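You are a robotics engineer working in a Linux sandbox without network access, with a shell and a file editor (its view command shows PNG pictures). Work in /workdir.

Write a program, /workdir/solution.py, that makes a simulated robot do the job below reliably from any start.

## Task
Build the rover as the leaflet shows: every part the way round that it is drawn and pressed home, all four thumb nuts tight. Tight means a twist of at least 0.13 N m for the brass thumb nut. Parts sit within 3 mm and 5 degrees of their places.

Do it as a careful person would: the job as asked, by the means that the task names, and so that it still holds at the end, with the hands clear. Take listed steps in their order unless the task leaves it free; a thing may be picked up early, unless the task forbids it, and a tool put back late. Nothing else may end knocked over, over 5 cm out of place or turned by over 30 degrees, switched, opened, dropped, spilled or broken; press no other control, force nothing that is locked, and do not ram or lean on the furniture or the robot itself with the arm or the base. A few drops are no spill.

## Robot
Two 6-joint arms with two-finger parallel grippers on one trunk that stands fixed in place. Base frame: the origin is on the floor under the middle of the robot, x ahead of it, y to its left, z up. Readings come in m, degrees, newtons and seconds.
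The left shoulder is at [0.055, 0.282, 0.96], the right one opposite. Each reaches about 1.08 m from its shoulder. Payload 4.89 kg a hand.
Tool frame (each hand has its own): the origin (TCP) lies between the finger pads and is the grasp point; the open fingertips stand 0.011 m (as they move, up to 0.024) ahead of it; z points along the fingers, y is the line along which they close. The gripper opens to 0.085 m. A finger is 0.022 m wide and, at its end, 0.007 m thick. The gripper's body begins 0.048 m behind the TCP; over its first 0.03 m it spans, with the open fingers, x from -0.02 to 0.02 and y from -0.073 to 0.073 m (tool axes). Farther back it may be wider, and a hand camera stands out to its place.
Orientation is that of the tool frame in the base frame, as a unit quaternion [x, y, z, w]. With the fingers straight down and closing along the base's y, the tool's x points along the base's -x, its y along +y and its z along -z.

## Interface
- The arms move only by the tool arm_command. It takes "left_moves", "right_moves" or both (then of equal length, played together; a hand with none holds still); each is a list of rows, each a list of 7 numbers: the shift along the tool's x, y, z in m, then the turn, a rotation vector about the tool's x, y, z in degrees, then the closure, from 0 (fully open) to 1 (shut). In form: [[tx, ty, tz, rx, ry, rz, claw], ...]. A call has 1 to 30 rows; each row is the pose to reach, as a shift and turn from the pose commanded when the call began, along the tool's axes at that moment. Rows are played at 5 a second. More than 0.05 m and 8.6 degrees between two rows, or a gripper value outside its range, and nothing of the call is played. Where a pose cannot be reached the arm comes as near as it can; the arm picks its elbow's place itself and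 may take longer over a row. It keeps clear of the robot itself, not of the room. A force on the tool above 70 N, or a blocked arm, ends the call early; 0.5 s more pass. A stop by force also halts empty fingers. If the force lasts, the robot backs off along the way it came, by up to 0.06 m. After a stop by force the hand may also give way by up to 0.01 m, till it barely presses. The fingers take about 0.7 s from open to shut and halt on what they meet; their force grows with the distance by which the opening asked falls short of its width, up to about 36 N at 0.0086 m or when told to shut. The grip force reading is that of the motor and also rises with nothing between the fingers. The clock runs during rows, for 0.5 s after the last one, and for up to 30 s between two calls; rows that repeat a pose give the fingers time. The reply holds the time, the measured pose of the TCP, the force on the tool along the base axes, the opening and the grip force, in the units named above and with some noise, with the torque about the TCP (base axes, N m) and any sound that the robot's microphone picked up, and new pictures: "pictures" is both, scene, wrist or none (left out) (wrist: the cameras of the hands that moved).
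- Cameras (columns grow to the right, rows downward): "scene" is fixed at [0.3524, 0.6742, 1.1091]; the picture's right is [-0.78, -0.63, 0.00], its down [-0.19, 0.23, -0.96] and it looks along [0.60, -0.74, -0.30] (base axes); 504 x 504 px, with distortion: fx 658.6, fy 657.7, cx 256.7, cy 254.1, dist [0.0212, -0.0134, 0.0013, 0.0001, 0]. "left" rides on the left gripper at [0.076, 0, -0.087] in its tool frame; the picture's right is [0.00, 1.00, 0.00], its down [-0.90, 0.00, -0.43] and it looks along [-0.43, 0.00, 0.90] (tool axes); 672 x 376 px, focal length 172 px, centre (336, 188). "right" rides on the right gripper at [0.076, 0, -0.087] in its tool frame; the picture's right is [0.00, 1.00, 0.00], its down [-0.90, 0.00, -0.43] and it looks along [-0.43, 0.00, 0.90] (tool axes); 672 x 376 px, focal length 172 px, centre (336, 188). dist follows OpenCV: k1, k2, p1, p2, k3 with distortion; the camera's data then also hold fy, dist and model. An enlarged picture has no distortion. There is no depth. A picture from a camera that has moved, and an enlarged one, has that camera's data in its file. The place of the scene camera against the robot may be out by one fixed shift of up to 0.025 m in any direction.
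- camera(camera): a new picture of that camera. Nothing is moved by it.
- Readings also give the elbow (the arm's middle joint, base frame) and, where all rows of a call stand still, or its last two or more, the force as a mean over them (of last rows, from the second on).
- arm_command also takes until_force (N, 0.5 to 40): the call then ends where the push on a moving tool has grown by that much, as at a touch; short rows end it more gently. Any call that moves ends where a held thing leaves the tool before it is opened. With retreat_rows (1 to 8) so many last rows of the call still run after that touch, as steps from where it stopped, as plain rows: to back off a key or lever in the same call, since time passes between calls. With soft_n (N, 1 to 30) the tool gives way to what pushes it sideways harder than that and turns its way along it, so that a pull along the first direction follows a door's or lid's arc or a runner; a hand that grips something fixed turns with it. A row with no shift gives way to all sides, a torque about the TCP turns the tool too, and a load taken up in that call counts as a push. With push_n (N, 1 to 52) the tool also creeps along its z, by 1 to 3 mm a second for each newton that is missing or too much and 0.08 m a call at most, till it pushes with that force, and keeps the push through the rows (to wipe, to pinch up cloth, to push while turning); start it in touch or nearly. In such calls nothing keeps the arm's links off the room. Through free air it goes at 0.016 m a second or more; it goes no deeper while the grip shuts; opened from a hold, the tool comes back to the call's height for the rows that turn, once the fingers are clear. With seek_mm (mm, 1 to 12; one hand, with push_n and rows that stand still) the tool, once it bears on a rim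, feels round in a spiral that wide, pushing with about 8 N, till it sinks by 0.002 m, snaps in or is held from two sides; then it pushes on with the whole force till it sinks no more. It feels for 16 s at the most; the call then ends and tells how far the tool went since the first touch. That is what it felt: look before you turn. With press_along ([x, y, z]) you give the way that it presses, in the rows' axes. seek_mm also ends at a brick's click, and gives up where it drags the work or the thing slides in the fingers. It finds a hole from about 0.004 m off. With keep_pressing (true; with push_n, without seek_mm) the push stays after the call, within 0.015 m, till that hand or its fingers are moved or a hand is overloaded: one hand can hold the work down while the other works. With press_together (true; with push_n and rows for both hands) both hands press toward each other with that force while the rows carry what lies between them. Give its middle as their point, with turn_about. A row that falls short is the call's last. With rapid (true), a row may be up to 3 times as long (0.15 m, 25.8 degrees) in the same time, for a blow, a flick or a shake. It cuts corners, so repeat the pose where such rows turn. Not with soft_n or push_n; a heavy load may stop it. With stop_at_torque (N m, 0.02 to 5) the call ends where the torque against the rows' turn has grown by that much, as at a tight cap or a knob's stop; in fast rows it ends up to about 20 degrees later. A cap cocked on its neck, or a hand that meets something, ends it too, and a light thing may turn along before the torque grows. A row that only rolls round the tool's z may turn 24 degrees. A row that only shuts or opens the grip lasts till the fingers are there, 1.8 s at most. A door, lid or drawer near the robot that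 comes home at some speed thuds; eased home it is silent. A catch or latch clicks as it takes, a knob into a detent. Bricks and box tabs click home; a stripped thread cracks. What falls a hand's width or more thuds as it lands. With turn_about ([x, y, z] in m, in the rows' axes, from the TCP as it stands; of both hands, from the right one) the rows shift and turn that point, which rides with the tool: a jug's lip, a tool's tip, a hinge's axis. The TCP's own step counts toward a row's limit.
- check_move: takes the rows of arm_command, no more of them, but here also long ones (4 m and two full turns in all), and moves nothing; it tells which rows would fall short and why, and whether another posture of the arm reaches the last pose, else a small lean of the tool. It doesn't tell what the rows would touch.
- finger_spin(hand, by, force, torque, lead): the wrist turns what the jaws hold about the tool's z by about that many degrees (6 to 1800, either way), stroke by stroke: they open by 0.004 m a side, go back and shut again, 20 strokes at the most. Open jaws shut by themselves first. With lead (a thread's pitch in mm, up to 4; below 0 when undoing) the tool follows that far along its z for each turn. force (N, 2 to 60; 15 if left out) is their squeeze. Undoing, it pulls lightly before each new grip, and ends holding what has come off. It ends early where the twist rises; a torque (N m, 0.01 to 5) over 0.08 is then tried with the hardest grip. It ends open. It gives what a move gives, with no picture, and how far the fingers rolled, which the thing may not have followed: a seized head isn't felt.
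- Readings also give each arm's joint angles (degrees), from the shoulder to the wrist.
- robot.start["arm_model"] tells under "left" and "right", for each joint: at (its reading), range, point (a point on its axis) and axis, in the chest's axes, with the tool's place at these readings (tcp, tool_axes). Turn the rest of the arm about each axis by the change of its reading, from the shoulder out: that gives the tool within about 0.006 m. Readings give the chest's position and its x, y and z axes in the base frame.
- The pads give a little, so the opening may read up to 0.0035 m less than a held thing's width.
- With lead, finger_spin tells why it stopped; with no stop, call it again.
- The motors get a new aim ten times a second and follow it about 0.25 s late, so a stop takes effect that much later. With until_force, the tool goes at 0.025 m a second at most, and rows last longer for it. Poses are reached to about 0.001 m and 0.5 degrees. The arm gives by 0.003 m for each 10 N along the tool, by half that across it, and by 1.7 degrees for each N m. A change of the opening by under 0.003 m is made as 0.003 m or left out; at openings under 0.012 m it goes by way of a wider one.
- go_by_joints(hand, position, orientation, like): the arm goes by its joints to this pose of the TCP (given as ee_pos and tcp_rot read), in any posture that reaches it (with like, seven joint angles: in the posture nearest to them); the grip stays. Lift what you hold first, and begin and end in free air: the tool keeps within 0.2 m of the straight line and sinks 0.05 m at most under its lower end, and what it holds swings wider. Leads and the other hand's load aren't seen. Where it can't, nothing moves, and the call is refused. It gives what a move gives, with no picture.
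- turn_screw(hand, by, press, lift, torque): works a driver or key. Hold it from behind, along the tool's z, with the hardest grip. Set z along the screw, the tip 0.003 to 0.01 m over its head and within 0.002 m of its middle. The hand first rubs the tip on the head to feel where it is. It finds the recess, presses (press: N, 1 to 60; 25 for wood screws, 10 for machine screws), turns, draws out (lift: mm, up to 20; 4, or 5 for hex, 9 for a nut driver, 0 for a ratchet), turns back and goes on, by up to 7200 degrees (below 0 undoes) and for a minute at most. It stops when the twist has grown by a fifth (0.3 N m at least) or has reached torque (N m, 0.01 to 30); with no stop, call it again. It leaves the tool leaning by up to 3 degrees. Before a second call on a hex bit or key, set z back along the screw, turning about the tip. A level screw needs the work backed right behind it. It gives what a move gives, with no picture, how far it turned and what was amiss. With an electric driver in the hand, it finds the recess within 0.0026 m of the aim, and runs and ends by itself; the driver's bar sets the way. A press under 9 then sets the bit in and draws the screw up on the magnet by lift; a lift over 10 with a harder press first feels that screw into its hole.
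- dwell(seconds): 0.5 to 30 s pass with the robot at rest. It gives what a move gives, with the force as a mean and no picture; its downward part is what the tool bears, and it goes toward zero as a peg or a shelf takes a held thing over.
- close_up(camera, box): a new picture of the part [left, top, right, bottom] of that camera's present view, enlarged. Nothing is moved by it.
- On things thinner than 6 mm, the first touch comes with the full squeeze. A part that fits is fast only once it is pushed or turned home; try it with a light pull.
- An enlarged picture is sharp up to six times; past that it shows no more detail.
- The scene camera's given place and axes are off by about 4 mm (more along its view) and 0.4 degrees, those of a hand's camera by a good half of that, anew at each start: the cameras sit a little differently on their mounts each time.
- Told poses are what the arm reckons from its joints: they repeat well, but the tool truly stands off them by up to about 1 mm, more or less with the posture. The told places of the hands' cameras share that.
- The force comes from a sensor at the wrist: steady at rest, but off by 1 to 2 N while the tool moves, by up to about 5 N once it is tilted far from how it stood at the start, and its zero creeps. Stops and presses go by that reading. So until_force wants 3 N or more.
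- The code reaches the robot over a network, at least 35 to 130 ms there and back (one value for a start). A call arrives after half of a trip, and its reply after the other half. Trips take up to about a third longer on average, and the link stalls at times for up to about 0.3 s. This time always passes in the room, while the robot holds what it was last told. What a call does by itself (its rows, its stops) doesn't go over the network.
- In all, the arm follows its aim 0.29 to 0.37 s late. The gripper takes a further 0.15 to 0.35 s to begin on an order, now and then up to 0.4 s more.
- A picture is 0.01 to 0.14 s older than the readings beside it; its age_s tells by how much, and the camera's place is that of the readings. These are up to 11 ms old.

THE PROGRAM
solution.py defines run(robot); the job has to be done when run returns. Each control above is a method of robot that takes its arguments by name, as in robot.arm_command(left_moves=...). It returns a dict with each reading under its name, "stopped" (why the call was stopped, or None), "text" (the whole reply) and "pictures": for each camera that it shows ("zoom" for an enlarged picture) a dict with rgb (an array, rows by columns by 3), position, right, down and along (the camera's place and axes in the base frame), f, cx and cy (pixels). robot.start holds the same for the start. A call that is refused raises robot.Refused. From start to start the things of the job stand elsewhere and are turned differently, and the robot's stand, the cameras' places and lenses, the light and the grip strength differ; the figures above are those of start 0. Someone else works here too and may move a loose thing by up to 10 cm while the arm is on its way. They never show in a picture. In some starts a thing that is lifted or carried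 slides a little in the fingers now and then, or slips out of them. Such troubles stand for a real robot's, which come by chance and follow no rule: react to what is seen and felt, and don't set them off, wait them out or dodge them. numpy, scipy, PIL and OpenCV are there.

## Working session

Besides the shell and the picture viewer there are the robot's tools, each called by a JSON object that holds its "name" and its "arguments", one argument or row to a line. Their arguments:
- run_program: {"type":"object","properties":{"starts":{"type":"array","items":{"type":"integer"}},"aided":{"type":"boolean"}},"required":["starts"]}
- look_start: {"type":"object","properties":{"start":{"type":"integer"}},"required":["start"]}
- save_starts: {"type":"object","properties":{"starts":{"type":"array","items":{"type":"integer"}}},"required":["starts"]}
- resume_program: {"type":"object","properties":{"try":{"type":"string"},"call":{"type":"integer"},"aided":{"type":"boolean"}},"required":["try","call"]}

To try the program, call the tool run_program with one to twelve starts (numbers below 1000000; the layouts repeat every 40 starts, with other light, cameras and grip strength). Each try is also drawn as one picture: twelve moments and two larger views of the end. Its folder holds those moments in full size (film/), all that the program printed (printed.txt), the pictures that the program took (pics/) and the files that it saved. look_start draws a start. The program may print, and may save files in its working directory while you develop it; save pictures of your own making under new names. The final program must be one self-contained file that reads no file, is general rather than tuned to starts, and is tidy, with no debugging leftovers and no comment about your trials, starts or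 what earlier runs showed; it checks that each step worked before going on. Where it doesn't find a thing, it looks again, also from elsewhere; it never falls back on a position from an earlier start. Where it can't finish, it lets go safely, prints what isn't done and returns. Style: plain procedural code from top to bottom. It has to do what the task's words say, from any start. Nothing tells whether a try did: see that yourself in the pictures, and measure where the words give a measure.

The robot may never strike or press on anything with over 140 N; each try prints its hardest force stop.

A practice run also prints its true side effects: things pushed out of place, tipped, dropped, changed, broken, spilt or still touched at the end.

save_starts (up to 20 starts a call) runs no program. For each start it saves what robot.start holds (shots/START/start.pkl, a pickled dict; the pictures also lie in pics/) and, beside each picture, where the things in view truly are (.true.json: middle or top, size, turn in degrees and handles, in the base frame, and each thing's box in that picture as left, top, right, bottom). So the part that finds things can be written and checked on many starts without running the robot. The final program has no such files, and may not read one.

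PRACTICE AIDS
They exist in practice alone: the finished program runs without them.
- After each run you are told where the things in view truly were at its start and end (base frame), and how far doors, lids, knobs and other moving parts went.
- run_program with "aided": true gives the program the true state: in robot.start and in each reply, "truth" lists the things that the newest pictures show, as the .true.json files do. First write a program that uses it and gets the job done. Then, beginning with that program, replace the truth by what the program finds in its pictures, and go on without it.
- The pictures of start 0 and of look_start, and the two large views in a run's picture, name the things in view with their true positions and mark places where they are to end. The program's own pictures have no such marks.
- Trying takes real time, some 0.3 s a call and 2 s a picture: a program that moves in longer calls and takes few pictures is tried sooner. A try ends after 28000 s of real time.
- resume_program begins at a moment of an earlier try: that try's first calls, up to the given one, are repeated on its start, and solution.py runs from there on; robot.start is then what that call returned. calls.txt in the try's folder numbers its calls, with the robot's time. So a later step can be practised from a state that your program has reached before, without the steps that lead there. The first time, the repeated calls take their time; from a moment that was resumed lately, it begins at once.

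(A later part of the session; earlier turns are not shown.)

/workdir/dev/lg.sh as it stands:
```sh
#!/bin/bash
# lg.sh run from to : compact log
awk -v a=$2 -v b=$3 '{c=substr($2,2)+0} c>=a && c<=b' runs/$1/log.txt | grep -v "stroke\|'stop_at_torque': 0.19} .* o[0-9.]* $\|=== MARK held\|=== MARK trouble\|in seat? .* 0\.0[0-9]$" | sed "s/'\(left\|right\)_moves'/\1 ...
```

{"name": "run_program", "arguments": {
  "starts": [65,71,73,67]
}}

```text
start 65: the program ran to its end; ended at 2211 s after 1236 calls; force stops 0; side effects: none; picture: runs/030_start65/film.png
truly, at the start (base frame, m): rover chassis middle [0.79, 0.1, 0.767], turned -87.0 degrees; orange nine volt battery middle [0.788, 0.422, 0.753], turned -117.0 degrees; white spacer middle [0.706, 0.357, 0.759], turned 112.0 degrees; white spacer middle [0.721, 0.202, 0.746], turned 78.0 degrees; white spacer middle [0.983, 0.435, 0.754], turned 159.0 degrees; white spacer middle [0.766, 0.233, 0.761], turned 158.0 degrees; teal deck middle [0.907, 0.348, 0.764], turned 0.0 degrees; red-ended gear motor middle [0.757, 0.262, 0.756], turned -90.0 degrees; rover wheel middle [0.757, 0.318, 0.773], turned -93.0 degrees; blue-ended gear motor middle [0.76, -0.042, 0.751], turned -119.0 degrees; rover wheel middle [0.757, -0.158, 0.773], turned -88.0 degrees; red bumper middle [0.84, -0.135, 0.756], turned -90.0 degrees; brass thumb nut middle [0.916, -0.051, 0.745], turned -65.0 degrees; brass thumb nut middle [0.872, -0.051, 0.745], turned -5.0 degrees; brass thumb nut middle [0.722, -0.253, 0.75], turned -88.0 degrees; brass thumb nut middle [1.069, -0.169, 0.745], turned 25.0 degrees
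truly, at the end (base frame, m): rover chassis middle [0.805, 0.082, 0.767], turned 159.0 degrees; orange nine volt battery middle [0.796, 0.058, 0.765], turned 159.0 degrees; white spacer middle [0.855, 0.108, 0.771], turned 79.0 degrees; white spacer middle [0.744, 0.024, 0.771], turned 98.0 degrees; white spacer middle [0.787, 0.135, 0.771], turned 157.0 degrees; white spacer middle [0.813, -0.002, 0.771], turned -35.0 degrees; teal deck middle [0.803, 0.074, 0.792], turned 159.0 degrees; red-ended gear motor middle [0.834, 0.043, 0.768], turned 159.0 degrees; rover wheel middle [0.749, 0.097, 0.769], turned -112.0 degrees; blue-ended gear motor middle [0.758, 0.072, 0.768], turned 159.0 degrees; rover wheel middle [0.857, 0.055, 0.769], turned -118.0 degrees; red bumper middle [0.833, 0.153, 0.767], turned 159.0 degrees; brass thumb nut middle [0.744, 0.024, 0.793], turned 150.0 degrees; brass thumb nut middle [0.786, 0.134, 0.793], turned -162.0 degrees; brass thumb nut middle [0.813, -0.002, 0.793], turned -62.0 degrees; brass thumb nut middle [0.855, 0.108, 0.793], turned 33.0 degrees
Mishap: the wheel did not go in
Mishap: the spacer was not found
Mishap: the spacer was not found
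Mishap: the spacer was not found
Mishap: the spacer was not found
Mishap: the spacer is not where it was
Mishap: the spacer slipped in the fingers
Mishap: the nut cannot be brought to its seat from where it lay
Mishap: the nut cannot be brought to its seat from where it lay
Mishap: the nut cannot be brought to its seat from where it lay
Mishap: the nut cannot be brought to its seat from where it lay
Mishap: the sensor cannot be brought to its seat from where it lay
Mishap: the sensor slipped in the fingers
Mishap: the sensor slipped in the fingers
The rover is built.

start 71: the program ran to its end; ended at 1431 s after 727 calls; force stops 0; side effects: none; picture: runs/030_start71/film.png
truly, at the start (base frame, m): rover chassis middle [0.791, 0.087, 0.767], turned 98.0 degrees; orange nine volt battery middle [0.698, 0.351, 0.753], turned -92.0 degrees; white spacer middle [0.772, 0.275, 0.759], turned 84.0 degrees; white spacer middle [0.784, 0.193, 0.759], turned -158.0 degrees; white spacer middle [0.696, 0.393, 0.759], turned -106.0 degrees; white spacer middle [0.667, 0.393, 0.759], turned 79.0 degrees; teal deck middle [0.884, 0.292, 0.764], turned -174.0 degrees; red-ended gear motor middle [0.694, 0.218, 0.756], turned -92.0 degrees; rover wheel middle [0.696, 0.274, 0.773], turned -93.0 degrees; blue-ended gear motor middle [0.688, -0.029, 0.751], turned -154.0 degrees; rover wheel middle [0.716, -0.209, 0.773], turned -91.0 degrees; red bumper middle [0.917, -0.186, 0.753], turned 84.0 degrees; brass thumb nut middle [0.87, -0.164, 0.75], turned 44.0 degrees; brass thumb nut middle [0.721, -0.144, 0.75], turned 0.0 degrees; brass thumb nut middle [0.821, -0.35, 0.748], turned 101.0 degrees; brass thumb nut middle [0.867, -0.292, 0.75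], turned 169.0 degrees
truly, at the end (base frame, m): rover chassis middle [0.737, 0.022, 0.767], turned 58.0 degrees; orange nine volt battery middle [0.715, 0.036, 0.765], turned 59.0 degrees; white spacer middle [0.753, -0.031, 0.771], turned 60.0 degrees; white spacer middle [0.692, 0.093, 0.771], turned 170.0 degrees; white spacer middle [0.793, 0.032, 0.771], turned -147.0 degrees; white spacer middle [0.653, 0.031, 0.771], turned 43.0 degrees; teal deck middle [0.731, 0.026, 0.792], turned 58.0 degrees; red-ended gear motor middle [0.693, 0.001, 0.768], turned 58.0 degrees; rover wheel middle [0.762, 0.075, 0.769], turned -29.0 degrees; blue-ended gear motor middle [0.736, 0.071, 0.768], turned 58.0 degrees; rover wheel middle [0.702, -0.024, 0.769], turned -28.0 degrees; red bumper middle [0.802, -0.018, 0.767], turned 58.0 degrees; brass thumb nut middle [0.653, 0.03, 0.793], turned -14.0 degrees; brass thumb nut middle [0.792, 0.032, 0.793], turned -95.0 degrees; brass thumb nut middle [0.692, 0.094, 0.793], turned 143.0 degrees; brass thumb nut middle [0.753, -0.031, 0.793], turned 86.0 degrees
Mishap: the bumper cannot be brought to its seat from where it lay
Mishap: the bumper slipped in the fingers
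Mishap: the board slipped in the fingers
Mishap: the board slipped in the fingers
The rover is built.

start 73: the program ran to its end; ended at 1403 s after 687 calls; force stops 0; side effects: none; picture: runs/030_start73/film.png
truly, at the start (base frame, m): rover chassis middle [0.861, -0.004, 0.767], turned 88.0 degrees; orange nine volt battery middle [0.807, 0.295, 0.753], turned -90.0 degrees; white spacer middle [0.888, 0.288, 0.759], turned -123.0 degrees; white spacer middle [0.858, 0.233, 0.759], turned -35.0 degrees; white spacer middle [0.98, 0.121, 0.754], turned 19.0 degrees; white spacer middle [0.799, 0.256, 0.759], turned 76.0 degrees; teal deck middle [1.033, 0.289, 0.759], turned -112.0 degrees; red-ended gear motor middle [0.807, 0.162, 0.756], turned -90.0 degrees; rover wheel middle [0.807, 0.218, 0.773], turned -92.0 degrees; blue-ended gear motor middle [0.807, -0.202, 0.756], turned -90.0 degrees; rover wheel middle [0.807, -0.258, 0.773], turned -87.0 degrees; red bumper middle [0.9, -0.138, 0.747], turned -10.0 degrees; brass thumb nut middle [0.756, -0.109, 0.745], turned 113.0 degrees; brass thumb nut middle [0.872, -0.247, 0.75], turned 84.0 degrees; brass thumb nut middle [0.995, -0.35, 0.75], turned -111.0 degrees; brass thumb nut middle [0.767, -0.337, 0.75], turned -128.0 degrees
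truly, at the end (base frame, m): rover chassis middle [0.828, 0.024, 0.767], turned -2.0 degrees; orange nine volt battery middle [0.828, 0.05, 0.765], turned -2.0 degrees; white spacer middle [0.868, 0.099, 0.771], turned 96.0 degrees; white spacer middle [0.794, 0.101, 0.771], turned -95.0 degrees; white spacer middle [0.863, -0.019, 0.771], turned 17.0 degrees; white spacer middle [0.79, -0.016, 0.771], turned 31.0 degrees; teal deck middle [0.829, 0.033, 0.792], turned -2.0 degrees; red-ended gear motor middle [0.788, 0.052, 0.768], turned -2.0 degrees; rover wheel middle [0.77, 0.032, 0.769], turned 91.0 degrees; blue-ended gear motor middle [0.87, 0.049, 0.768], turned -2.0 degrees; rover wheel middle [0.886, 0.029, 0.769], turned -133.0 degrees; red bumper middle [0.826, -0.051, 0.767], turned -2.0 degrees; brass thumb nut middle [0.793, 0.102, 0.793], turned 27.0 degrees; brass thumb nut middle [0.79, -0.016, 0.793], turned 6.0 degrees; brass thumb nut middle [0.867, 0.099, 0.793], turned 142.0 degrees; brass thumb nut middle [0.864, -0.019, 0.793], turned -132.0 degrees
Mishap: the spacer was not found
The rover is built.

start 67: the program ran to its end; ended at 1595 s after 951 calls; force stops 0; side effects: none; picture: runs/030_start67/film.png
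truly, at the start (base frame, m): rover chassis middle [0.76, 0.12, 0.767], turned -90.0 degrees; orange nine volt battery middle [0.642, 0.427, 0.753], turned -114.0 degrees; white spacer middle [0.726, 0.359, 0.759], turned 89.0 degrees; white spacer middle [0.842, 0.324, 0.759], turned 11.0 degrees; white spacer middle [0.74, 0.222, 0.754], turned -122.0 degrees; white spacer middle [0.816, 0.309, 0.759], turned -3.0 degrees; teal deck middle [0.846, 0.418, 0.76], turned 92.0 degrees; red-ended gear motor middle [0.644, 0.272, 0.756], turned -85.0 degrees; rover wheel middle [0.639, 0.328, 0.773], turned -86.0 degrees; blue-ended gear motor middle [0.61, -0.102, 0.756], turned -66.0 degrees; rover wheel middle [0.634, -0.161, 0.773], turned -86.0 degrees; red bumper middle [0.716, -0.137, 0.756], turned -89.0 degrees; brass thumb nut middle [0.711, -0.046, 0.745], turned -126.0 degrees; brass thumb nut middle [0.612, 0.048, 0.745], turned -23.0 degrees; brass thumb nut middle [0.633, -0.392, 0.745], turned -143.0 degrees; brass thumb nut middle [0.882, -0.215, 0.745], turned 107.0 degrees
truly, at the end (base frame, m): rover chassis middle [0.729, 0.085, 0.767], turned 60.0 degrees; orange nine volt battery middle [0.707, 0.098, 0.765], turned 60.0 degrees; white spacer middle [0.784, 0.097, 0.771], turned 59.0 degrees; white spacer middle [0.645, 0.091, 0.771], turned -24.0 degrees; white spacer middle [0.748, 0.032, 0.771], turned -58.0 degrees; white spacer middle [0.681, 0.155, 0.771], turned -26.0 degrees; teal deck middle [0.723, 0.089, 0.792], turned 61.0 degrees; red-ended gear motor middle [0.686, 0.062, 0.768], turned 60.0 degrees; rover wheel middle [0.752, 0.138, 0.769], turned 150.0 degrees; blue-ended gear motor middle [0.727, 0.133, 0.768], turned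 61.0 degrees; rover wheel middle [0.695, 0.037, 0.769], turned -28.0 degrees; red bumper middle [0.795, 0.047, 0.767], turned -120.0 degrees; brass thumb nut middle [0.645, 0.09, 0.793], turned 91.0 degrees; brass thumb nut middle [0.747, 0.032, 0.793], turned -93.0 degrees; brass thumb nut middle [0.584, 0.085, 0.745], turned -39.0 degrees; brass thumb nut middle [0.681, 0.154, 0.793], turned 88.0 degrees
Mishap: the wheel is not where it was
Mishap: the spacer was not found
Mishap: the deck slipped in the fingers
Mishap: the nut is not where it was
Mishap: the nut was not found
Mishap: the nut did not get tight
Mishap: the nut did not get tight
Mishap: the nut did not get tight
Mishap: the nut cannot be brought to its seat from where it lay
Mishap: the nut cannot be brought to its seat from where it lay
Mishap: the nut cannot be brought to its seat from where it lay
Stopped, as it went wrong 7 times. Not built in: nut, board, sensor, lamp
```

```bash
cd /workdir; for r in 65 71 73 67; do tail -1 runs/030_start$r/log.txt; done; grep -n "TROUBLE" runs/030_start67/log.txt | cut -c1-100; grep "examine nut\|collar\|nut on\|nut started\|TROUBLE\|MARK nut\|plan\|stock \|rough\|in seat\|put down" runs/030_start67/log.txt | awk '/examine nut/{f=1} f' | sed 's/  */ /g' | cut -c1-170 | grep -v "in seat? .* 0\.0[0-9]$"
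```

```text
2211 c1236 END cpu 747 real 4290
1430 c727 END cpu 352 real 3041
1403 c687 END cpu 362 real 3022
1595 c951 END cpu 409 real 4065
136: 285 c189 TROUBLE the wheel is not where it was
197: 449 c297 TROUBLE the spacer was not found
241: 599 c375 TROUBLE the deck slipped in the fingers
354: 903 c532 TROUBLE the nut is not where it was
401:1061 c620 TROUBLE the nut was not found
446:1232 c697 TROUBLE the nut did not get tight
469:1315 c749 TROUBLE the nut did not get tight
505:1455 c814 TROUBLE the nut did not get tight
518:1498 c858 TROUBLE the nut cannot be brought to its seat from where it lay
531:1541 c902 TROUBLE the nut cannot be brought to its seat from where it lay
544:1584 c946 TROUBLE the nut cannot be brought to its seat from where it lay
 652 c428 examine nut [611.2 49.7 737.1] [7.1 1.8 0.8] -> [611.5 48.1 740.6] [12.1 -0. -0. ] [0.54]
 652 c428 plan right 13.0 None tilts [15, 15] [ 0. -5.8 28.2] [ 90. 0. 165.]
 671 c436 put down [-0.1 0.6 -1.7] [-0. 0. 0.]
 679 c442 collar [0.66 0.45] [ 1. -1.] [0.55 0.44]
 679 c442 examine nut [ 584.3 -334.8 738.4] [-90.1 -0.2 0. ] -> [ 581. -335.3 740.1] [-95. 0. 0.] [0.55 0.54]
 679 c442 plan right 2.3 40 tilts [0, 0] [-0. 0. 27.4] [-90. 0. 180.]
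 699 c452 nut on [0.1 0.25 4.05] [-0.8, -0.6, 0.6] [-0. 0.1 27.9] [-90. -0. 179.9]
 702 c453 nut started [0.16 0.36 3.75] [-0.6, -0.1, -1.0]
 781 c483 === MARK nut cpu 260 real 1374
 789 c487 collar [0.69 0.47] [ 1. -1.] [0.58 0.46]
 789 c487 examine nut [710.9 -46.2 744.1] [119.8 1.2 2.2] -> [710.6 -46. 739.5] [ 2.6 0. -0. ] [0.57 0.58]
 789 c487 plan right 2.4 16 tilts [0, 0] [-0. 0. 27.4] [-90. 0. 180.]
 808 c497 nut on [-0.24 -0.26 4.15] [-1.1, -0.1, 1.4] [-0.5 0. 27.5] [ -90. 0. -180.]
 812 c498 nut started [-0.49 -0.08 3.45] [-0.4, -0.8, 0.5]
 894 c528 === MARK nut cpu 273 real 1755
 903 c532 collar [0.11 0.06] [ 0.9 -1. ] [0.01 0.01]
 903 c532 examine nut [612.2 49.4 751. ] [63.3 23.5 -2.9] -> [612.2 50.3 751.9] [63. 20.5 -2.5] [0.01]
 903 c532 TROUBLE the nut is not where it was
 912 c559 rover in stock [727. 85.8 740. ] [-120. -0. -0.] [0.44 0.44]
 912 c559 stock tan 42 lea 35 whi 26 cha 100 boa 30 sen 49 lam 33 nut 44
 932 c567 collar [0.71 0.48] [ 1. -1.] [0.6 0.47]
 932 c567 examine nut [ 879.9 -214.4 743.8] [14. 1.3 0.4] -> [ 882. -215.3 739.8] [ 2.5 -0. -0. ] [0.59 0.6 ]
 932 c567 plan right 3.0 16 tilts [0, 0] [-0. 0. 28.9] [-90. 0. 180.]
 953 c577 nut on [-0.42 0.48 4.7 ] [-0.5, -0.7, 0.6] [-0.6 0.1 28.8] [-90. -0.2 180. ]
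 957 c578 nut started [-0.14 0.04 3.7 ] [-0.2, 0.2, 0.3]
1042 c608 === MARK nut cpu 299 real 2165
1061 c620 TROUBLE the nut was not found
1084 c647 rover in stock [728.2 84.8 740. ] [-120.3 -0. -0. ] [0.41 0.42]
1084 c647 stock tan 42 lea 35 whi 26 cha 100 boa 24 sen 54 lam 36 nut 42
1103 c655 collar [0.67 0.64] [ 1. -1.] [0.56 0.53]
1103 c655 examine nut [ 630.6 -394.2 739.1] [149.1 16.8 -6.1] -> [ 632.7 -392.4 736.5] [142. -0. 0.] [0.56 0.55]
1103 c655 plan right 3.7 4 tilts [0, 0] [-0. 0. 28.9] [ 90. 0. 180.]
1125 c665 nut on [-0.59 -0.08 1.92] [-1.3, -1.0, 3.5] [ 0.3 0. 29.4] [ 90. 0.1 -180. ]
1129 c666 nut started [-0.46 0.22 -0.28] [-0.2, -0.1, 0.5]
1232 c697 TROUBLE the nut did not get tight
1238 c724 rover in stock [728.5 85.4 740.1] [-119.9 -0. -0. ] [0.4 0.4]
1238 c724 stock tan 42 lea 35 whi 26 cha 100 boa 31 sen 52 lam 40
1252 c728 in seat? nut [ 1. -0.1 -3.7] [-4.8 1. -0.7] 0.56
1315 c749 TROUBLE the nut did not get tight
1322 c776 rover in stock [728.7 87.1 740. ] [-119.6 -0. -0. ] [0.38 0.38]
1322 c776 stock tan 42 lea 35 whi 26 cha 100 boa 33 sen 48 lam 39 nut 65
1335 c780 in seat? nut [ 0.4 -0.3 -3.7] [ 6.4 0.8 -0.5] 0.58
1455 c814 TROUBLE the nut did not get tight
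1462 c816 put down [0.4 0. 0.1] [-0. 0. 0.]
1472 c845 rover in stock [729.4 86.2 740. ] [-119.7 -0. 0. ] [0.21 0.22]
1472 c845 stock tan 42 lea 35 whi 26 cha 100 boa 32 sen 51 lam 35 nut 46
1484 c853 collar [0.69 0.74] [ 1. -1.] [0.58 0.53]
1484 c853 examine nut [583.4 87.7 734.8] [55.8 3.4 -1.7] -> [584.4 84.1 750.9] [-174.5 0. -180. ] [0.56 0.58]
1484 c853 rough left 20 3.1559192774744806 [ 0.1 -0.1 -16.2] [-154.5 0. 0. ]
1498 c858 TROUBLE the nut cannot be brought to its seat from where it lay
1504 c860 put down [-0.3 -0.6 -0.5] [-0. 0. 0.]
1513 c889 rover in stock [729.6 86.8 740. ] [-119.5 -0. -0. ] [0.4 0.4]
1513 c889 stock tan 42 lea 35 whi 26 cha 100 boa 30 sen 53 lam 38 nut 38
1527 c897 collar [0.7 0.73] [ 1. -1.] [0.59 0.53]
1527 c897 examine nut [582.6 87.1 745.7] [-176. -3. 178.] -> [584.5 83.9 750.5] [-179.8 -0. -180. ] [0.1 0.59]
1527 c897 rough right 20 3.2517005751414096 [ -0. -0.1 -16.2] [170.2 0. 0. ]
1541 c902 TROUBLE the nut cannot be brought to its seat from where it lay
1546 c904 put down [-0.3 -0.4 -0.6] [-0. 0. 0.]
1556 c933 rover in stock [729.2 86.1 740. ] [-119.5 -0. -0. ] [0.4 0.4]
1556 c933 stock tan 42 lea 35 whi 26 cha 100 boa 30 sen 51 lam 40 nut 39
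1570 c941 collar [0.69 0.79] [ 1. -1.] [0.58 0.55]
1570 c941 examine nut [581.9 87.3 744.9] [-144. -3.6 179. ] -> [584.1 84.6 750.8] [-173.3 0. -180. ] [0.1 0.58]
1570 c941 rough left 20 3.340547243130155 [ 0. -0.1 -14.2] [-173.3 -0. 0. ]
1584 c946 TROUBLE the nut cannot be brought to its seat from where it lay
1589 c948 put down [-0.1 0.1 -0.5] [-0. 0. 0.]
```

```bash
cd /workdir; grep "examine nut\|collar\|nut on\|nut started\|TROUBLE\|MARK nut\|plan\|rough\|in seat\|put down\|hold nut" runs/030_start65/log.txt | awk '/examine nut/{f=1} f' | sed 's/  */ /g' | cut -c1-150 | grep -v "in seat? .* 0\.0[0-9]$" | awk '/examine board/{exit} 1' | grep -v "hold nut \[-\?0\.[0-9] -\?0\.[0-9]* -\?0\.[0-9]* *\] \[[^]]*\] 0\.[4-7]"; cd dev; python kv.py 030_start67 655 941 examine
```

```text
1186 c677 examine nut [872.7 -50.7 740.7] [-118.2 1.9 4.2] -> [872.1 -51.3 740.5] [-126.6 -0. -0. ] [0.5 0.5]
1186 c677 plan right 5.1 9 tilts [0, 0] [-0. 0. 27.4] [-90. 0. 180.]
1206 c687 nut on [ 0.1 -0.37 4.08] [-0.8, -1.5, 4.5] [-0.5 -0.8 27.7] [-90. -0.2 180. ]
1210 c688 nut started [0.07 0.72 3.38] [-2.0, 0.1, 3.7]
1294 c718 === MARK nut cpu 539 real 2090
1302 c722 collar [0.74 0.78] [ 1. -1.] [0.63 0.57]
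1302 c722 examine nut [1068.2 -170.3 738.8] [11.4 0.5 0.4] -> [1070.1 -170.1 750.7] [-173.1 0. 180. ] [0.63 0.63]
1302 c722 rough right 20 7.214994836773645 [-15. 2. -15.3] [176.2 -2.3 -35.9]
1320 c727 TROUBLE the nut cannot be brought to its seat from where it lay
1329 c729 put down [ 0.8 0.3 -0.2] [-0. 0. 0.]
1358 c766 collar [0.57 0.49] [ 1. -1.] [0.46 0.41]
1358 c766 examine nut [ 722.9 -254.1 747. ] [34.1 1. 0.2] -> [ 722.4 -253.2 745.2] [43.4 4.6 -1.4] [0.46 0.45 0.46]
1358 c766 plan right 3.0 21 tilts [5, 0] [-0. 0. 28.9] [ 90. 0. 180.]
1376 c773 hold nut [-0.3 -1. 0. ] [-0. -0. 0.2] 0.53 slid [-1.9 -0.9 1.4] [-0. -0. -6.] 0.53
1382 c776 nut on [ 0.31 -0.73 5.14] [-0.1, -0.8, -0.4] [ 0.1 -1. 29.5] [ 90. 0.3 -180. ]
1386 c777 nut started [ 0.55 -0.95 4.34] [-0.2, -1.9, -0.7]
1472 c807 === MARK nut cpu 579 real 2541
1481 c811 collar [0.67 0.53] [ 1. -1.] [0.56 0.49]
1481 c811 examine nut [917.5 -50.7 740.1] [-39. 2.7 -1.7] -> [917.4 -51.1 740.6] [-38.8 -0. -0. ] [0.56 0.55]
1481 c811 plan right 11.9 None tilts [15, 15] [ 0. -0.4 28.3] [-90. 0. 165.]
1497 c818 hold nut [ 0.2 -0.7 0.1] [ 0. -0.1 0.3] 0.59 slid [-1.6 -0.8 2.6] [ 0. -0. -0.9] 0.64
1500 c819 put down [ 0.1 0.5 -0.1] [-0. 0. 0.]
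1508 c825 collar [0.59 0.51] [ 1. -1.] [0.48 0.42]
1508 c825 examine nut [ 705.8 -333.1 739.9] [89.9 -0. -0.3] -> [ 705.3 -332.2 740.6] [-11. -0. 0.] [0.47 0.48]
1508 c825 plan right 2.2 9 tilts [0, 0] [-0. 0. 27.4] [-90. 0. 180.]
1524 c832 hold nut [-0. -0.9 0.1] [0. 0. 0.2] 0.47 slid [-1.6 -0.8 2. ] [ 0. -0. -1.6] 0.49
1529 c835 nut on [-0.01 -0.49 6.19] [0.2, -0.6, -3.1] [-0.1 -0.9 27.7] [ -90. -0.1 -180. ]
1533 c836 nut started [ 0.04 -0.45 6.69] [-1.1, -0.9, -1.1]
1624 c868 === MARK nut cpu 601 real 3012
1634 c872 collar [0.7 0.55] [-1. 1.] [0.45 0.44]
1634 c872 examine nut [706.3 -34. 750.6] [-166.9 -1.9 177.3] -> [706.4 -34.4 750.1] [-170.3 0. -180. ] [0.45 0.45 0.45]
1634 c872 rough right 20 3.2357652770138863 [ -0. -0.1 -16.2] [169.7 -0. 0. ]
1655 c877 TROUBLE the nut cannot be brought to its seat from where it lay
1661 c879 put down [ 0.4 0.4 -1. ] [-0. 0. 0.]
1689 c916 collar [0.62 0.69] [ 1. -1.] [0.51 0.47]
1689 c916 examine nut [ 755.4 -131.9 755.8] [-169.2 -0.3 179.2] -> [ 755.6 -133.7 755.5] [-166.3 -0. -180. ] [0.48 0.51]
1689 c916 rough right 20 3.2032583200316895 [ 0. -0.1 -16.2] [-166.3 0. 0. ]
1703 c921 TROUBLE the nut cannot be brought to its seat from where it lay
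1708 c923 put down [-0.3 -0.2 -0.7] [-0. 0. 0.]
1739 c960 collar [0.61 0.68] [ 1. -1.] [0.5 0.46]
1739 c960 examine nut [ 726.5 -123. 756.4] [-169. -1.1 177.2] -> [ 725.4 -124.3 755.1] [ 179.4 0. -180. ] [0.46 0.5 ]
1739 c960 rough right 20 3.4090363847840788 [ 0.1 -0.1 -16.2] [-150.6 0. 0. ]
1754 c965 TROUBLE the nut cannot be brought to its seat from where it lay
1760 c967 put down [ 0.2 -0.2 3.2] [-0. 0. 0.]
1788 c1004 collar [0.65 0.69] [ 0.9 -1. ] [0.54 0.49]
1788 c1004 examine nut [ 734.9 -163.8 759.4] [-143.9 -0.6 -174.7] -> [ 732.2 -164.9 758.9] [ 133.4 -16.8 -177.6] [0.4 0.54]
1788 c1004 plan right 29.0 None tilts [28, 45] [-0. 14.7 -8. ] [-90. 0. 45.]
1804 c1011 hold nut [ 0.2 -0.5 0.1] [0.1 0.1 0.2] 0.53 slid [-1.7 -0.3 2.5] [0. 0. 7.] 0.65
1808 c1012 put down [0.5 0.1 0.4] [-0. 0. 0.]
1817 c1018 collar [0.92 0.46] [-0. 0.] [0.58 0.43]
1817 c1018 examine nut [701.5 193.8 750.3] [37.5 89.7 82.7] -> [697.1 197. 749.4] [110.3 90. 0. ] [0.25 0.34 0.58]
1817 c1018 plan left 17.8 None tilts [30, 60] [-0. 16.3 23. ] [ 90. 0. -120.]
1838 c1025 hold nut [ 0. -0.1 0. ] [0. 0. 0.3] 0.63 slid [-0.1 -0.1 0.3] [ 0. -0. 0.7] 0.64
1841 c1026 put down [-0.6 -0.1 -0.5] [-0. 0. 0.]
1849 c1032 collar [0.71 0.57] [ 1. -1.] [0.6 0.53]
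1849 c1032 examine nut [705.1 496.3 739.6] [59.8 -0.1 0.2] -> [703.8 496.4 740.1] [62.6 0. -0. ] [0.6 0.59]
1849 c1032 plan left 3.0 19 tilts [0, 0] [-0. 0. 27.4] [ 90. 0. 180.]
1870 c1042 nut on [0.46 0.56 4.42] [-1.3, -1.5, 1.6] [-0.1 -0.2 27.6] [ 90. 0.1 180. ]
1874 c1043 nut started [0.62 0.76 3.72] [-1.5, -1.5, 0.6]
1959 c1073 === MARK nut cpu 681 real 3829
1965 c1077 plan right 2.6 0 tilts [15, 15] [ 0. -6.9 22.2] [ 90. 0. 165.]
1998 c1097 rough right 20 4.671437612991948 [-17.7 -25.8 15.6] [-171.3 -86. 165. ]
2014 c1102 TROUBLE the sensor cannot be brought to its seat from where it lay
2021 c1104 put down [-0.3 0.6 0.5] [-0. 0. 0.]
2051 c1141 plan right 14.8 None tilts [0, 0] [ 0. -22.9 14. ] [90. 0. 90.]
2068 c1149 TROUBLE the sensor slipped in the fingers
2069 c1150 TROUBLE the sensor slipped in the fingers
2094 c1185 plan right 6.1 0 tilts [45, 45] [ 0. -17.1 28.1] [ 90. -0. 135.]
2169 c1217 plan right 8.1 0 tilts [35, 60] [ 0. -19.3 17.2] [ 90. 0. 120.]
```

View /workdir/tmp/a.png

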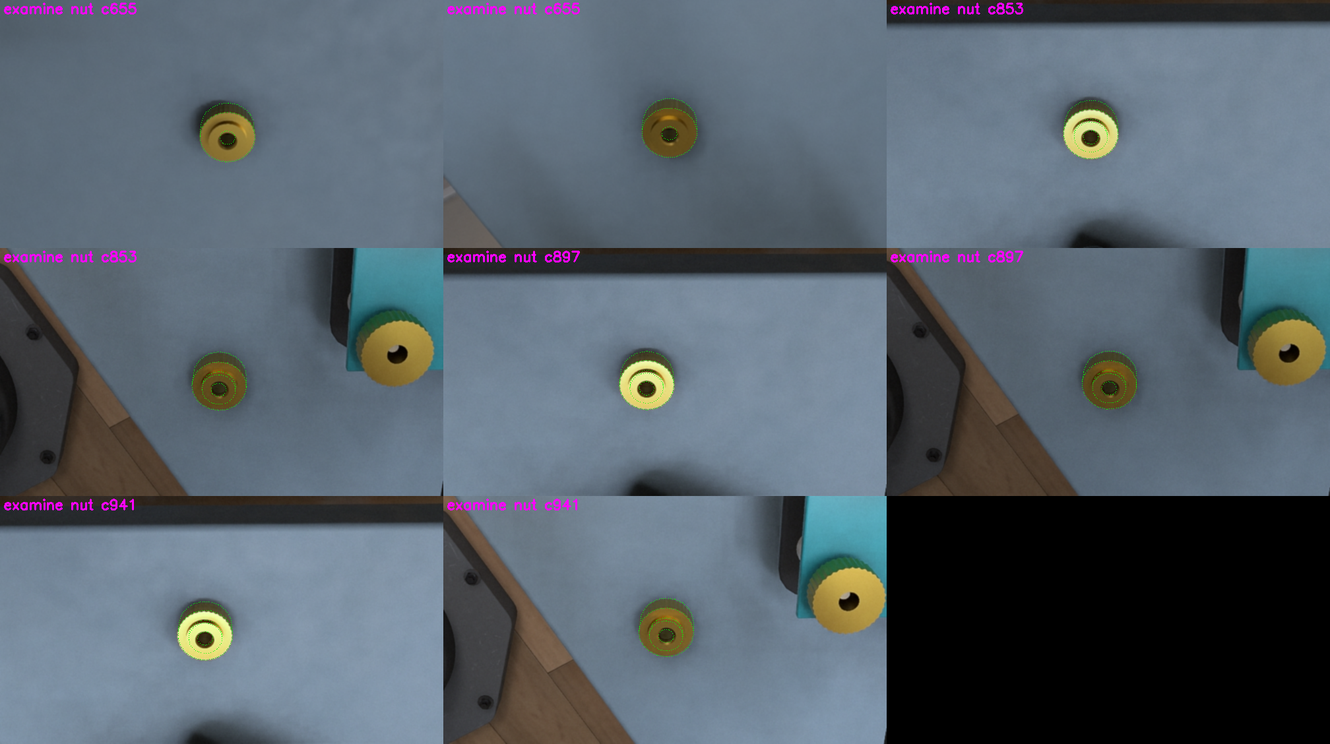

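```bash
cd /workdir; awk '{c=substr($2,2)+0} c>=665 && c<=750' runs/030_start67/log.txt | grep -v "stock\|'stop_at_torque': 0.19} .* o[0-9.]* $" | sed "s/'//g; s/  */ /g" | cut -c1-170 | head -50
```

```text
1125 c665 > {right_moves: 5, until_force: 6} F[-1.3, -1.0, 3.5] T[-0.01, -0.01, -0.01] o20.0 
1125 c665 nut on [-0.59 -0.08 1.92] [-1.3, -1.0, 3.5] [ 0.3 0. 29.4] [ 90. 0.1 -180. ]
1129 c666 > {rapid: True, right_moves: 15, stop_at_torque: 0.15} F[-0.2, -0.1, 0.5] T[0.03, 0.02, -0.01] o20.0 
1129 c666 nut started [-0.46 0.22 -0.28] [-0.2, -0.1, 0.5]
1132 c669 rover [727.5 83.3 739.4] [-120.4 -0. -0.2] 0.45
1132 c669 steadying right room 32 tilt 44 [8.26 7.23]
1140 c671 > {right_moves: 5, until_force: 5} F[1.7, -0.9, -2.9] T[0.44, -0.02, 0.13] o0.0 stopped in row 5
1142 c672 > {right_moves: 6, push_n: 14, keep_pressing: True} F[-0.9, -0.8, 13.3] T[0.59, -0.06, 0.14] o0.0 
1142 c672 holding [-0.4 -0.2 6.7] [ 0.2 0.3 -0.5]
1145 c674 rover [727.5 83.2 740.1] [-119.8 -0.4 -0.2] 0.26
1152 c675 > {left_moves: 7, until_force: 6} F[0.8, 0.9, 1.4] T[-0.13, 0.14, -0.02] o32.0 
1152 c675 at nut [ 0.8 -0.4 -0. ] [ 0.2 -0.1 0. ]
1156 c676 stroke [783. 94.6 815.5] [-179.2 -0.1 -179.5] -165 165 38.4 [0.6, -0.5, 13.7]
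1165 c678 stroke [782.4 94.6 817.2] [-179.5 0. 180. ] -165 165 38.4 [0.6, -0.6, 13.1]
1173 c680 stroke [782.4 94.6 817.2] [-179.8 0. 180. ] -165 165 38.9 [0.6, -0.8, 13.2]
1182 c682 stroke [782.3 94.6 817.1] [-180. -0.2 -179.9] -166 165 38.3 [0.8, -0.5, 13.5]
1190 c684 stroke [782.7 94.5 816.3] [-179.9 0. -179.9] -165 165 39.0 [1.2, -0.6, 13.1]
1198 c686 stroke [782.7 94.3 816.5] [-179.7 -0.1 -179.9] -165 165 38.8 [0.9, -0.6, 13.0]
1207 c688 stroke [782.6 94.1 817.3] [-179.8 -0.3 -179.9] -165 165 38.9 [1.4, -0.9, 13.0]
1215 c690 stroke [783. 94.3 816.3] [-179.5 -0.2 -180. ] -165 165 38.7 [1.0, -1.1, 13.1]
1223 c692 stroke [782.6 94.2 819.4] [-180. -0.1 -179.9] -165 165 38.9 [1.5, -2.2, 14.9]
1232 c697 TROUBLE the nut did not get tight
1232 c697 === MARK trouble cpu 340 real 2842
1252 c728 in seat? nut [ 1. -0.1 -3.7] [-4.8 1. -0.7] 0.56
1252 c729 rover [728.5 83.9 739.8] [-119.7 -0.1 -0.2] 0.57
1252 c729 steadying right room 32 tilt 44 [8.34 7.14]
1260 c731 > {right_moves: 5, until_force: 5} F[2.1, 0.0, -3.5] T[0.38, 0.02, 0.13] o0.0 stopped in row 5
1262 c732 > {right_moves: 6, push_n: 14, keep_pressing: True} F[-0.6, -0.8, 14.2] T[0.52, -0.02, 0.14] o0.0 
1262 c732 holding [ 0.3 -1.1 6.4] [ 0. 0.2 -0.5]
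1265 c734 rover [728.2 83.5 740. ] [-119.7 -0.5 -0.3] 0.46
1268 c735 > {left_moves: 7, until_force: 6} F[0.9, 0.8, 0.8] T[-0.15, 0.15, 0.01] o32.0 
1268 c735 at nut [-0.1 -1. -0.5] [0.1 0.4 0. ]
1273 c736 stroke [782.9 95.1 819.2] [-179.4 -0.2 -179.8] -165 165 39.0 [1.2, -0.4, 13.6]
1282 c738 stroke [783.4 95.6 816.5] [-179.5 -0.3 -179.9] -165 165 38.6 [0.5, -0.5, 13.9]
1290 c740 stroke [783.2 95.7 816.7] [-179.8 -0.1 -179.9] -165 165 38.8 [0.8, -0.7, 14.0]
1298 c742 stroke [783.3 95.8 816.9] [-179.9 -0.3 179.9] -165 165 39.0 [1.0, -0.6, 13.4]
1307 c744 stroke [782.7 95.2 819.2] [-179.8 -0.2 -179.8] -165 165 38.6 [1.5, -0.2, 12.8]
1315 c749 TROUBLE the nut did not get tight
1315 c749 === MARK trouble cpu 355 real 3188
```

```bash
cd /workdir; for r in 65 71 73 67; do echo == $r; grep "pushed\|holding\|steadying\|catch\|snap\|pop" runs/030_start$r/log.txt | grep -v "seated\|push_n': 35\|{'.*_moves': 1}" | awk '/pushed/{n++} 1' | sed "s/'//g; s/  */ /g" | cut -c1-150 | grep -v "steadying.*tilt\|holding" ; done
```

```text
== 65
 128 c80 pushed [ 0.1 -0.5 0. ] [-0.2 0.1 -0.2] [-9.8 6.7 41.7] [-0.9 -0.1 0.6]
 128 c80 pushed [ 0.1 -0.5 0. ] [-0.2 0.1 -0.2] [-9.8 6.7 41.7] [-0.9 -0.1 0.6]
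 128 c80 pushed [ 0.1 -0.5 0. ] [-0.2 0.1 -0.2] [-9.8 6.7 41.7] [-0.9 -0.1 0.6]
 174 c109 > {left_moves: 10, push_n: 42} F[-11.1, 2.8, 42.4] T[0.09, 0.3, 0.04] o0.0 heard: snap
 174 c109 pushed [0.6 0.4 0.4] [-0.1 0.3 -0.4] [-10.6 3.3 41.8] [-5.3 0.5 23.9]
 174 c109 pushed [0.6 0.4 0.4] [-0.1 0.3 -0.4] [-10.6 3.3 41.8] [-5.3 0.5 23.9]
 174 c109 pushed [0.6 0.4 0.4] [-0.1 0.3 -0.4] [-10.6 3.3 41.8] [-5.3 0.5 23.9]
2154 c1208 > {left_moves: 10, push_n: 42} F[-9.7, 3.4, 41.9] T[0.34, 0.46, -0.05] o0.0 heard: snap
2154 c1208 pushed [-0. 0.3 1. ] [-0.1 -0. -0.1] [-8.5 4.4 41.3] [-5.4 -3.3 23. ]
2154 c1208 pushed [-0. 0.3 1. ] [-0.1 -0. -0.1] [-8.5 4.4 41.3] [-5.4 -3.3 23. ]
2154 c1208 pushed [-0. 0.3 1. ] [-0.1 -0. -0.1] [-8.5 4.4 41.3] [-5.4 -3.3 23. ]
== 71
 158 c94 pushed [ 1.1 -0.2 0.3] [-0. 0. -0.3] [-10.7 5.5 41.6] [ 0.5 0.2 -0.1]
 158 c94 pushed [ 1.1 -0.2 0.3] [-0. 0. -0.3] [-10.7 5.5 41.6] [ 0.5 0.2 -0.1]
 158 c94 pushed [ 1.1 -0.2 0.3] [-0. 0. -0.3] [-10.7 5.5 41.6] [ 0.5 0.2 -0.1]
 286 c179 > {right_moves: 10, push_n: 42} F[-10.1, -4.7, 41.6] T[-0.23, 0.4, 0.0] o0.0 heard: snap
 286 c179 pushed [ 0.4 -0.6 0.6] [-0.2 -0. -0.4] [-10.8 -5.1 40.9] [-0.3 -0.6 22.5]
 286 c179 pushed [ 0.4 -0.6 0.6] [-0.2 -0. -0.4] [-10.8 -5.1 40.9] [-0.3 -0.6 22.5]
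 286 c179 pushed [ 0.4 -0.6 0.6] [-0.2 -0. -0.4] [-10.8 -5.1 40.9] [-0.3 -0.6 22.5]
1334 c685 > {right_moves: 10, push_n: 42} F[-8.8, -4.7, 41.1] T[-0.15, 0.38, 0.05] o0.0 heard: snap
1334 c685 pushed [0.2 0.2 0.9] [ 0.2 0.1 -0.4] [-9.4 -4.8 41.2] [-0.1 -0.1 22.4]
1334 c685 pushed [0.2 0.2 0.9] [ 0.2 0.1 -0.4] [-9.4 -4.8 41.2] [-0.1 -0.1 22.4]
1334 c685 pushed [0.2 0.2 0.9] [ 0.2 0.1 -0.4] [-9.4 -4.8 41.2] [-0.1 -0.1 22.4]
== 73
 129 c80 pushed [ 0.1 0.3 -0.6] [-0.3 -0.2 -0.5] [-11.6 4.8 41.8] [-0.8 0.1 0. ]
 129 c80 pushed [ 0.1 0.3 -0.6] [-0.3 -0.2 -0.5] [-11.6 4.8 41.8] [-0.8 0.1 0. ]
 129 c80 pushed [ 0.1 0.3 -0.6] [-0.3 -0.2 -0.5] [-11.6 4.8 41.8] [-0.8 0.1 0. ]
 207 c123 > {right_moves: 10, push_n: 42} F[-9.8, -3.8, 41.7] T[-0.21, 0.35, -0.02] o0.0 heard: snap
 207 c123 pushed [-0. 0.1 0.2] [-0. -0.2 -0.4] [-9.6 -4.1 40.6] [-3. 1. 23.6]
 207 c123 pushed [-0. 0.1 0.2] [-0. -0.2 -0.4] [-9.6 -4.1 40.6] [-3. 1. 23.6]
 207 c123 pushed [-0. 0.1 0.2] [-0. -0.2 -0.4] [-9.6 -4.1 40.6] [-3. 1. 23.6]
1320 c645 > {right_moves: 10, push_n: 42} F[-8.1, -4.7, 42.9] T[-0.01, 0.32, 0.05] o0.0 heard: snap
1320 c645 pushed [0.8 0.4 0.6] [ 0.3 0.2 -1. ] [-7.6 -4.1 41.5] [-2.8 0.4 22.5]
1320 c645 pushed [0.8 0.4 0.6] [ 0.3 0.2 -1. ] [-7.6 -4.1 41.5] [-2.8 0.4 22.5]
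1320 c645 pushed [0.8 0.4 0.6] [ 0.3 0.2 -1. ] [-7.6 -4.1 41.5] [-2.8 0.4 22.5]
== 67
 125 c80 pushed [ 0.4 -0.1 -0. ] [ 0.3 0.3 -0.3] [-11.8 4.8 41.7] [ 0.2 0.1 -0.1]
 125 c80 pushed [ 0.4 -0.1 -0. ] [ 0.3 0.3 -0.3] [-11.8 4.8 41.7] [ 0.2 0.1 -0.1]
 125 c80 pushed [ 0.4 -0.1 -0. ] [ 0.3 0.3 -0.3] [-11.8 4.8 41.7] [ 0.2 0.1 -0.1]
 169 c109 > {right_moves: 10, push_n: 42} F[-9.8, -4.9, 42.4] T[-0.29, 0.4, -0.02] o0.0 heard: snap
 169 c109 pushed [-0.3 0.1 0.3] [-0. 0.1 -0.2] [-9.8 -5.2 42.6] [ 3.8 1.3 23. ]
 169 c109 pushed [-0.3 0.1 0.3] [-0. 0.1 -0.2] [-9.8 -5.2 42.6] [ 3.8 1.3 23. ]
 169 c109 pushed [-0.3 0.1 0.3] [-0. 0.1 -0.2] [-9.8 -5.2 42.6] [ 3.8 1.3 23. ]
```

```bash
cd /workdir; for r in 65 73 67; do echo == $r; grep "examine spacer\|TROUBLE the spacer\| stock [a-z]" runs/030_start$r/log.txt | grep -v "rover in" | awk '/examine deck/{exit} 1' | sed 's/  */ /g' | cut -c1-170 | head -22; done; bash dev/lg.sh 030_start65 160 215 170 | grep -v stock | awk '/examine wheel/{f=1} f' | head -40
```

```text
== 65
 29 c42 stock tan 39 lea 39 whi 29 cha 42 dec 46 whe 66 whe 42 red 51 blu 53 bat 54 boa 34 bum 64 sen 49 lam 36 nut 53 nut 48 nut 47 nut 47 spa 44 spa 42 spa 37 spa 33
 298 c214 stock tan 39 lea 39 whi 29 cha 100 dec 45 whe 51 boa 36 sen 44 lam 43 nut 49 nut 40 nut 46 nut 45 spa 46 spa 38 whe 58
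 410 c276 examine spacer [708.8 357.3 764.8] [-3.7 -0. 0.2] -> [706. 357.2 758.4] [-4. 0. 0.] [0.45 0.45 0.46]
 443 c295 examine spacer [980.8 434.2 755.6] [-34.5 -1.3 1.4] -> [982. 435.8 754. ] [-18.6 -0. 0. ] [0.49 0.49 0.49]
 535 c326 examine spacer [721.1 202.8 747.1] [-155.6 86.4 140. ] -> [720.3 202.5 746.2] [-100.7 78.4 -91.8] [0.4 0.4 0.41]
 600 c353 TROUBLE the spacer was not found
 625 c380 stock tan 39 lea 39 whi 29 cha 100 dec 45 boa 36 sen 49 lam 40 nut 53 nut 40 nut 48 nut 47
 678 c396 TROUBLE the spacer was not found
 702 c423 stock tan 39 lea 39 whi 29 cha 100 dec 33 boa 30 sen 50 lam 37 nut 42 nut 37 nut 45 nut 42
 756 c439 TROUBLE the spacer was not found
 782 c466 stock tan 39 lea 39 whi 29 cha 100 dec 48 boa 31 sen 46 lam 36 nut 47 nut 45 nut 47 nut 46
 837 c482 TROUBLE the spacer was not found
 863 c509 stock tan 39 lea 39 whi 29 cha 100 dec 42 boa 34 sen 50 lam 43 nut 51 nut 43 nut 52 nut 53 spa 36
 894 c517 examine spacer [ 707. -165. 752.6] [ 92. 88.3 -92.1] -> [ 705.4 -164.4 753.4] [ 95. 54.3 -95.4] [0.17]
 894 c517 TROUBLE the spacer is not where it was
 911 c544 stock tan 39 lea 39 whi 29 cha 100 dec 42 boa 30 sen 46 lam 37 nut 54 nut 31 nut 48 nut 40 spa 34
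 938 c552 examine spacer [761.6 230.6 762. ] [11.8 0.9 -3. ] -> [763.3 231.5 761.6] [ 12.7 0.6 -13.6] [0.5 0.49 0.5 ]
 951 c557 TROUBLE the spacer slipped in the fingers
 958 c584 stock tan 39 lea 39 whi 29 cha 100 dec 44 boa 35 sen 53 lam 39 nut 54 nut 53 nut 52 nut 46
1010 c598 examine spacer [781.5 220.3 747.6] [103.1 72.3 69.8] -> [781.9 219.7 745.9] [174.4 90. 0. ] [0.42 0.42 0.42]
1040 c612 examine spacer [705.3 186.5 745.9] [-132.1 89.7 161.9] -> [705.4 186.5 745.8] [-59.4 75.6 -90.3] [0.41 0.42 0.42]
1071 c626 examine spacer [706.2 186.7 746.3] [-142.9 89.9 113.3] -> [705.8 186.4 745.7] [-29.2 90. 0. ] [0.42 0.42 0.42]
== 73
 31 c42 stock tan 43 lea 29 whi 30 cha 40 dec 51 whe 63 whe 52 red 50 blu 49 bat 53 boa 33 bum 60 sen 34 lam 54 nut 53 nut 48 nut 48 nut 45 spa 42 spa 41 spa 40
 376 c230 examine spacer [798.8 256. 759. ] [12.3 -0.3 0. ] -> [799. 256.2 758.6] [13.5 -0. 0. ] [0.46 0.45 0.45]
 408 c249 examine spacer [857.9 233.3 759.1] [8.9 0.1 0.2] -> [858. 233.2 759. ] [1.9 0. 0. ] [0.47 0.47 0.47]
 436 c268 examine spacer [887.2 288.3 759.3] [8.8 0.4 0.4] -> [887.8 287.6 759. ] [-4.3 -2.7 -0.3] [0.41 0.42 0.42]
 496 c295 TROUBLE the spacer was not found
 529 c322 stock tan 43 lea 29 whi 30 cha 100 dec 50 boa 30 sen 32 lam 54 nut 45 nut 44 nut 42 nut 34 spa 36
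 564 c330 examine spacer [979.6 121.2 755. ] [ 4.6 -0. -0.7] -> [979.9 121.2 753.9] [ 2. 0. -0.] [0.43 0.43 0.43]
== 67
 29 c42 stock tan 42 lea 35 whi 26 cha 46 dec 39 whe 57 whe 49 red 53 blu 58 bat 54 boa 32 bum 66 sen 50 lam 41 nut 53 nut 53 nut 44 nut 44 spa 44 spa 41 spa 41 spa 35
 293 c216 stock tan 42 lea 35 whi 26 cha 100 dec 40 boa 33 sen 49 lam 41 nut 52 nut 53 nut 44 nut 44 spa 42 whe 32 spa 33
 368 c251 examine spacer [725.8 358.3 761.2] [9.2 0.1 0. ] -> [726.1 359.1 758.2] [ 5.3 0. -0. ] [0.49 0.49 0.49]
 400 c270 examine spacer [843.6 320.9 756.6] [1.7 0. 0.3] -> [842.2 323.6 758.2] [0.5 0. 0. ] [0.51 0.51]
 449 c297 TROUBLE the spacer was not found
 469 c324 stock tan 42 lea 35 whi 26 cha 100 dec 37 boa 32 sen 47 lam 37 nut 44 nut 52 nut 50 nut 45 spa 40 spa 30
 498 c332 examine spacer [814.8 308.7 761.2] [1.8 0.8 0.6] -> [816.2 309.2 758.5] [-6.7 -0. -0. ] [0.46 0.46 0.46]
 540 c351 examine spacer [739.7 221.8 757.4] [ 0.1 0.8 -2.5] -> [739.8 221.7 753.7] [ 175.3 -0. -180. ] [0.4 0.4 0.4]
 606 c402 stock tan 42 lea 35 whi 26 cha 100 boa 30 sen 50 lam 42 nut 53 nut 46 nut 48 nut 40 dec 49
 912 c559 stock tan 42 lea 35 whi 26 cha 100 boa 30 sen 49 lam 33 nut 44
1084 c647 stock tan 42 lea 35 whi 26 cha 100 boa 24 sen 54 lam 36 nut 42
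1238 c724 stock tan 42 lea 35 whi 26 cha 100 boa 31 sen 52 lam 40
1322 c776 stock tan 42 lea 35 whi 26 cha 100 boa 33 sen 48 lam 39 nut 65
1472 c845 stock tan 42 lea 35 whi 26 cha 100 boa 32 sen 51 lam 35 nut 46
1513 c889 stock tan 42 lea 35 whi 26 cha 100 boa 30 sen 53 lam 38 nut 38
1556 c933 stock tan 42 lea 35 whi 26 cha 100 boa 30 sen 51 lam 40 nut 39
 253 c162 examine wheel [756.8 326.3 773. ] [-99.1 88.6 -80.8] -> [756.6 326.4 772.5] [177.2 90. 2.8] [0.65]
 253 c162 plan left 3.0 12 tilts [0, 0] [-0. 14.9 -0. ] [ 90. 0. -90.]
 258 c164 pick wheel left width 56 70 last look [-0.1 0.1 -0.6] [-0. 0. 0.] 0.86
 260 c165 > {left: 8, uf: 6} F[-0.5, 0.1, 0.5] T[-0.04, -0.09, 0.01] o70.0 
 262 c166 gripped [ 0.1 -0.1 0.5] [ 0.4 -0. -0.1] 55.5
 266 c169 hold wheel [ 0.2 -0.1 -0.5] [ 0.2 -0. 0.1] 0.63 slid [ 0.5 -0.1 -0.9] [ 0.1 -0. -0.1] 0.63
 266 c170 rover [787.8 86.2 739.9] [-15.3 0. -0. ] 0.53
 270 c172 hold wheel [ 0.2 -0.1 -0.5] [ 0.2 -0. 0.2] 0.70 slid [ 0.5 -0.1 -0.9] [ 0.2 -0. -0.1] 0.70
 270 c173 rover [787.4 86.3 740.2] [-15.3 -0. 0. ] 0.55
 270 c173 lined up [-0.24 0.42 15.11]
 273 c174 > {left: 5, uf: 12} F[-1.6, -0.2, -0.4] T[0.0, -0.15, 0.0] o55.5 
 273 c175 rover [795.2 83.7 740.3] [-15.1 -0. 0. ] 0.55
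 273 c175 went in [-0.3 0.19 8.59] [-1.6, -0.2, -0.4]
 274 c177 hold wheel [ 0.2 -0.1 -0.5] [ 0.2 -0. 0.2] 0.70 slid [ 0.5 -0.1 -0.9] [ 0.1 -0. -0.1] 0.70
 274 c178 rover [795.1 83.6 740.2] [-15.1 -0. 0. ] 0.55
 278 c179 > {left: 5, uf: 12} F[-1.0, 0.1, -0.7] T[0.02, -0.11, 0.03] o55.5 
 278 c180 rover [803.5 81. 740.1] [-15.3 -0. 0. ] 0.56
 278 c180 went in [-0.25 -0.1 8.61] [-1.0, 0.1, -0.7]
 279 c182 hold wheel [ 0.2 -0.1 -0.5] [ 0.2 -0. 0.2] 0.72 slid [ 0.5 -0.1 -0.9] [ 0.2 -0. -0.1] 0.72
 279 c183 rover [803.4 81.2 740.4] [-15.3 -0.1 0. ] 0.53
 279 c183 TROUBLE the wheel did not go in
 288 c185 > {left: 12, uf: 8} F[-0.8, 0.5, 1.3] T[-0.08, -0.08, 0.03] o55.5 
 288 c185 put down [-0.1 -0.3 -0.8] [-0. 0. 0.]
```

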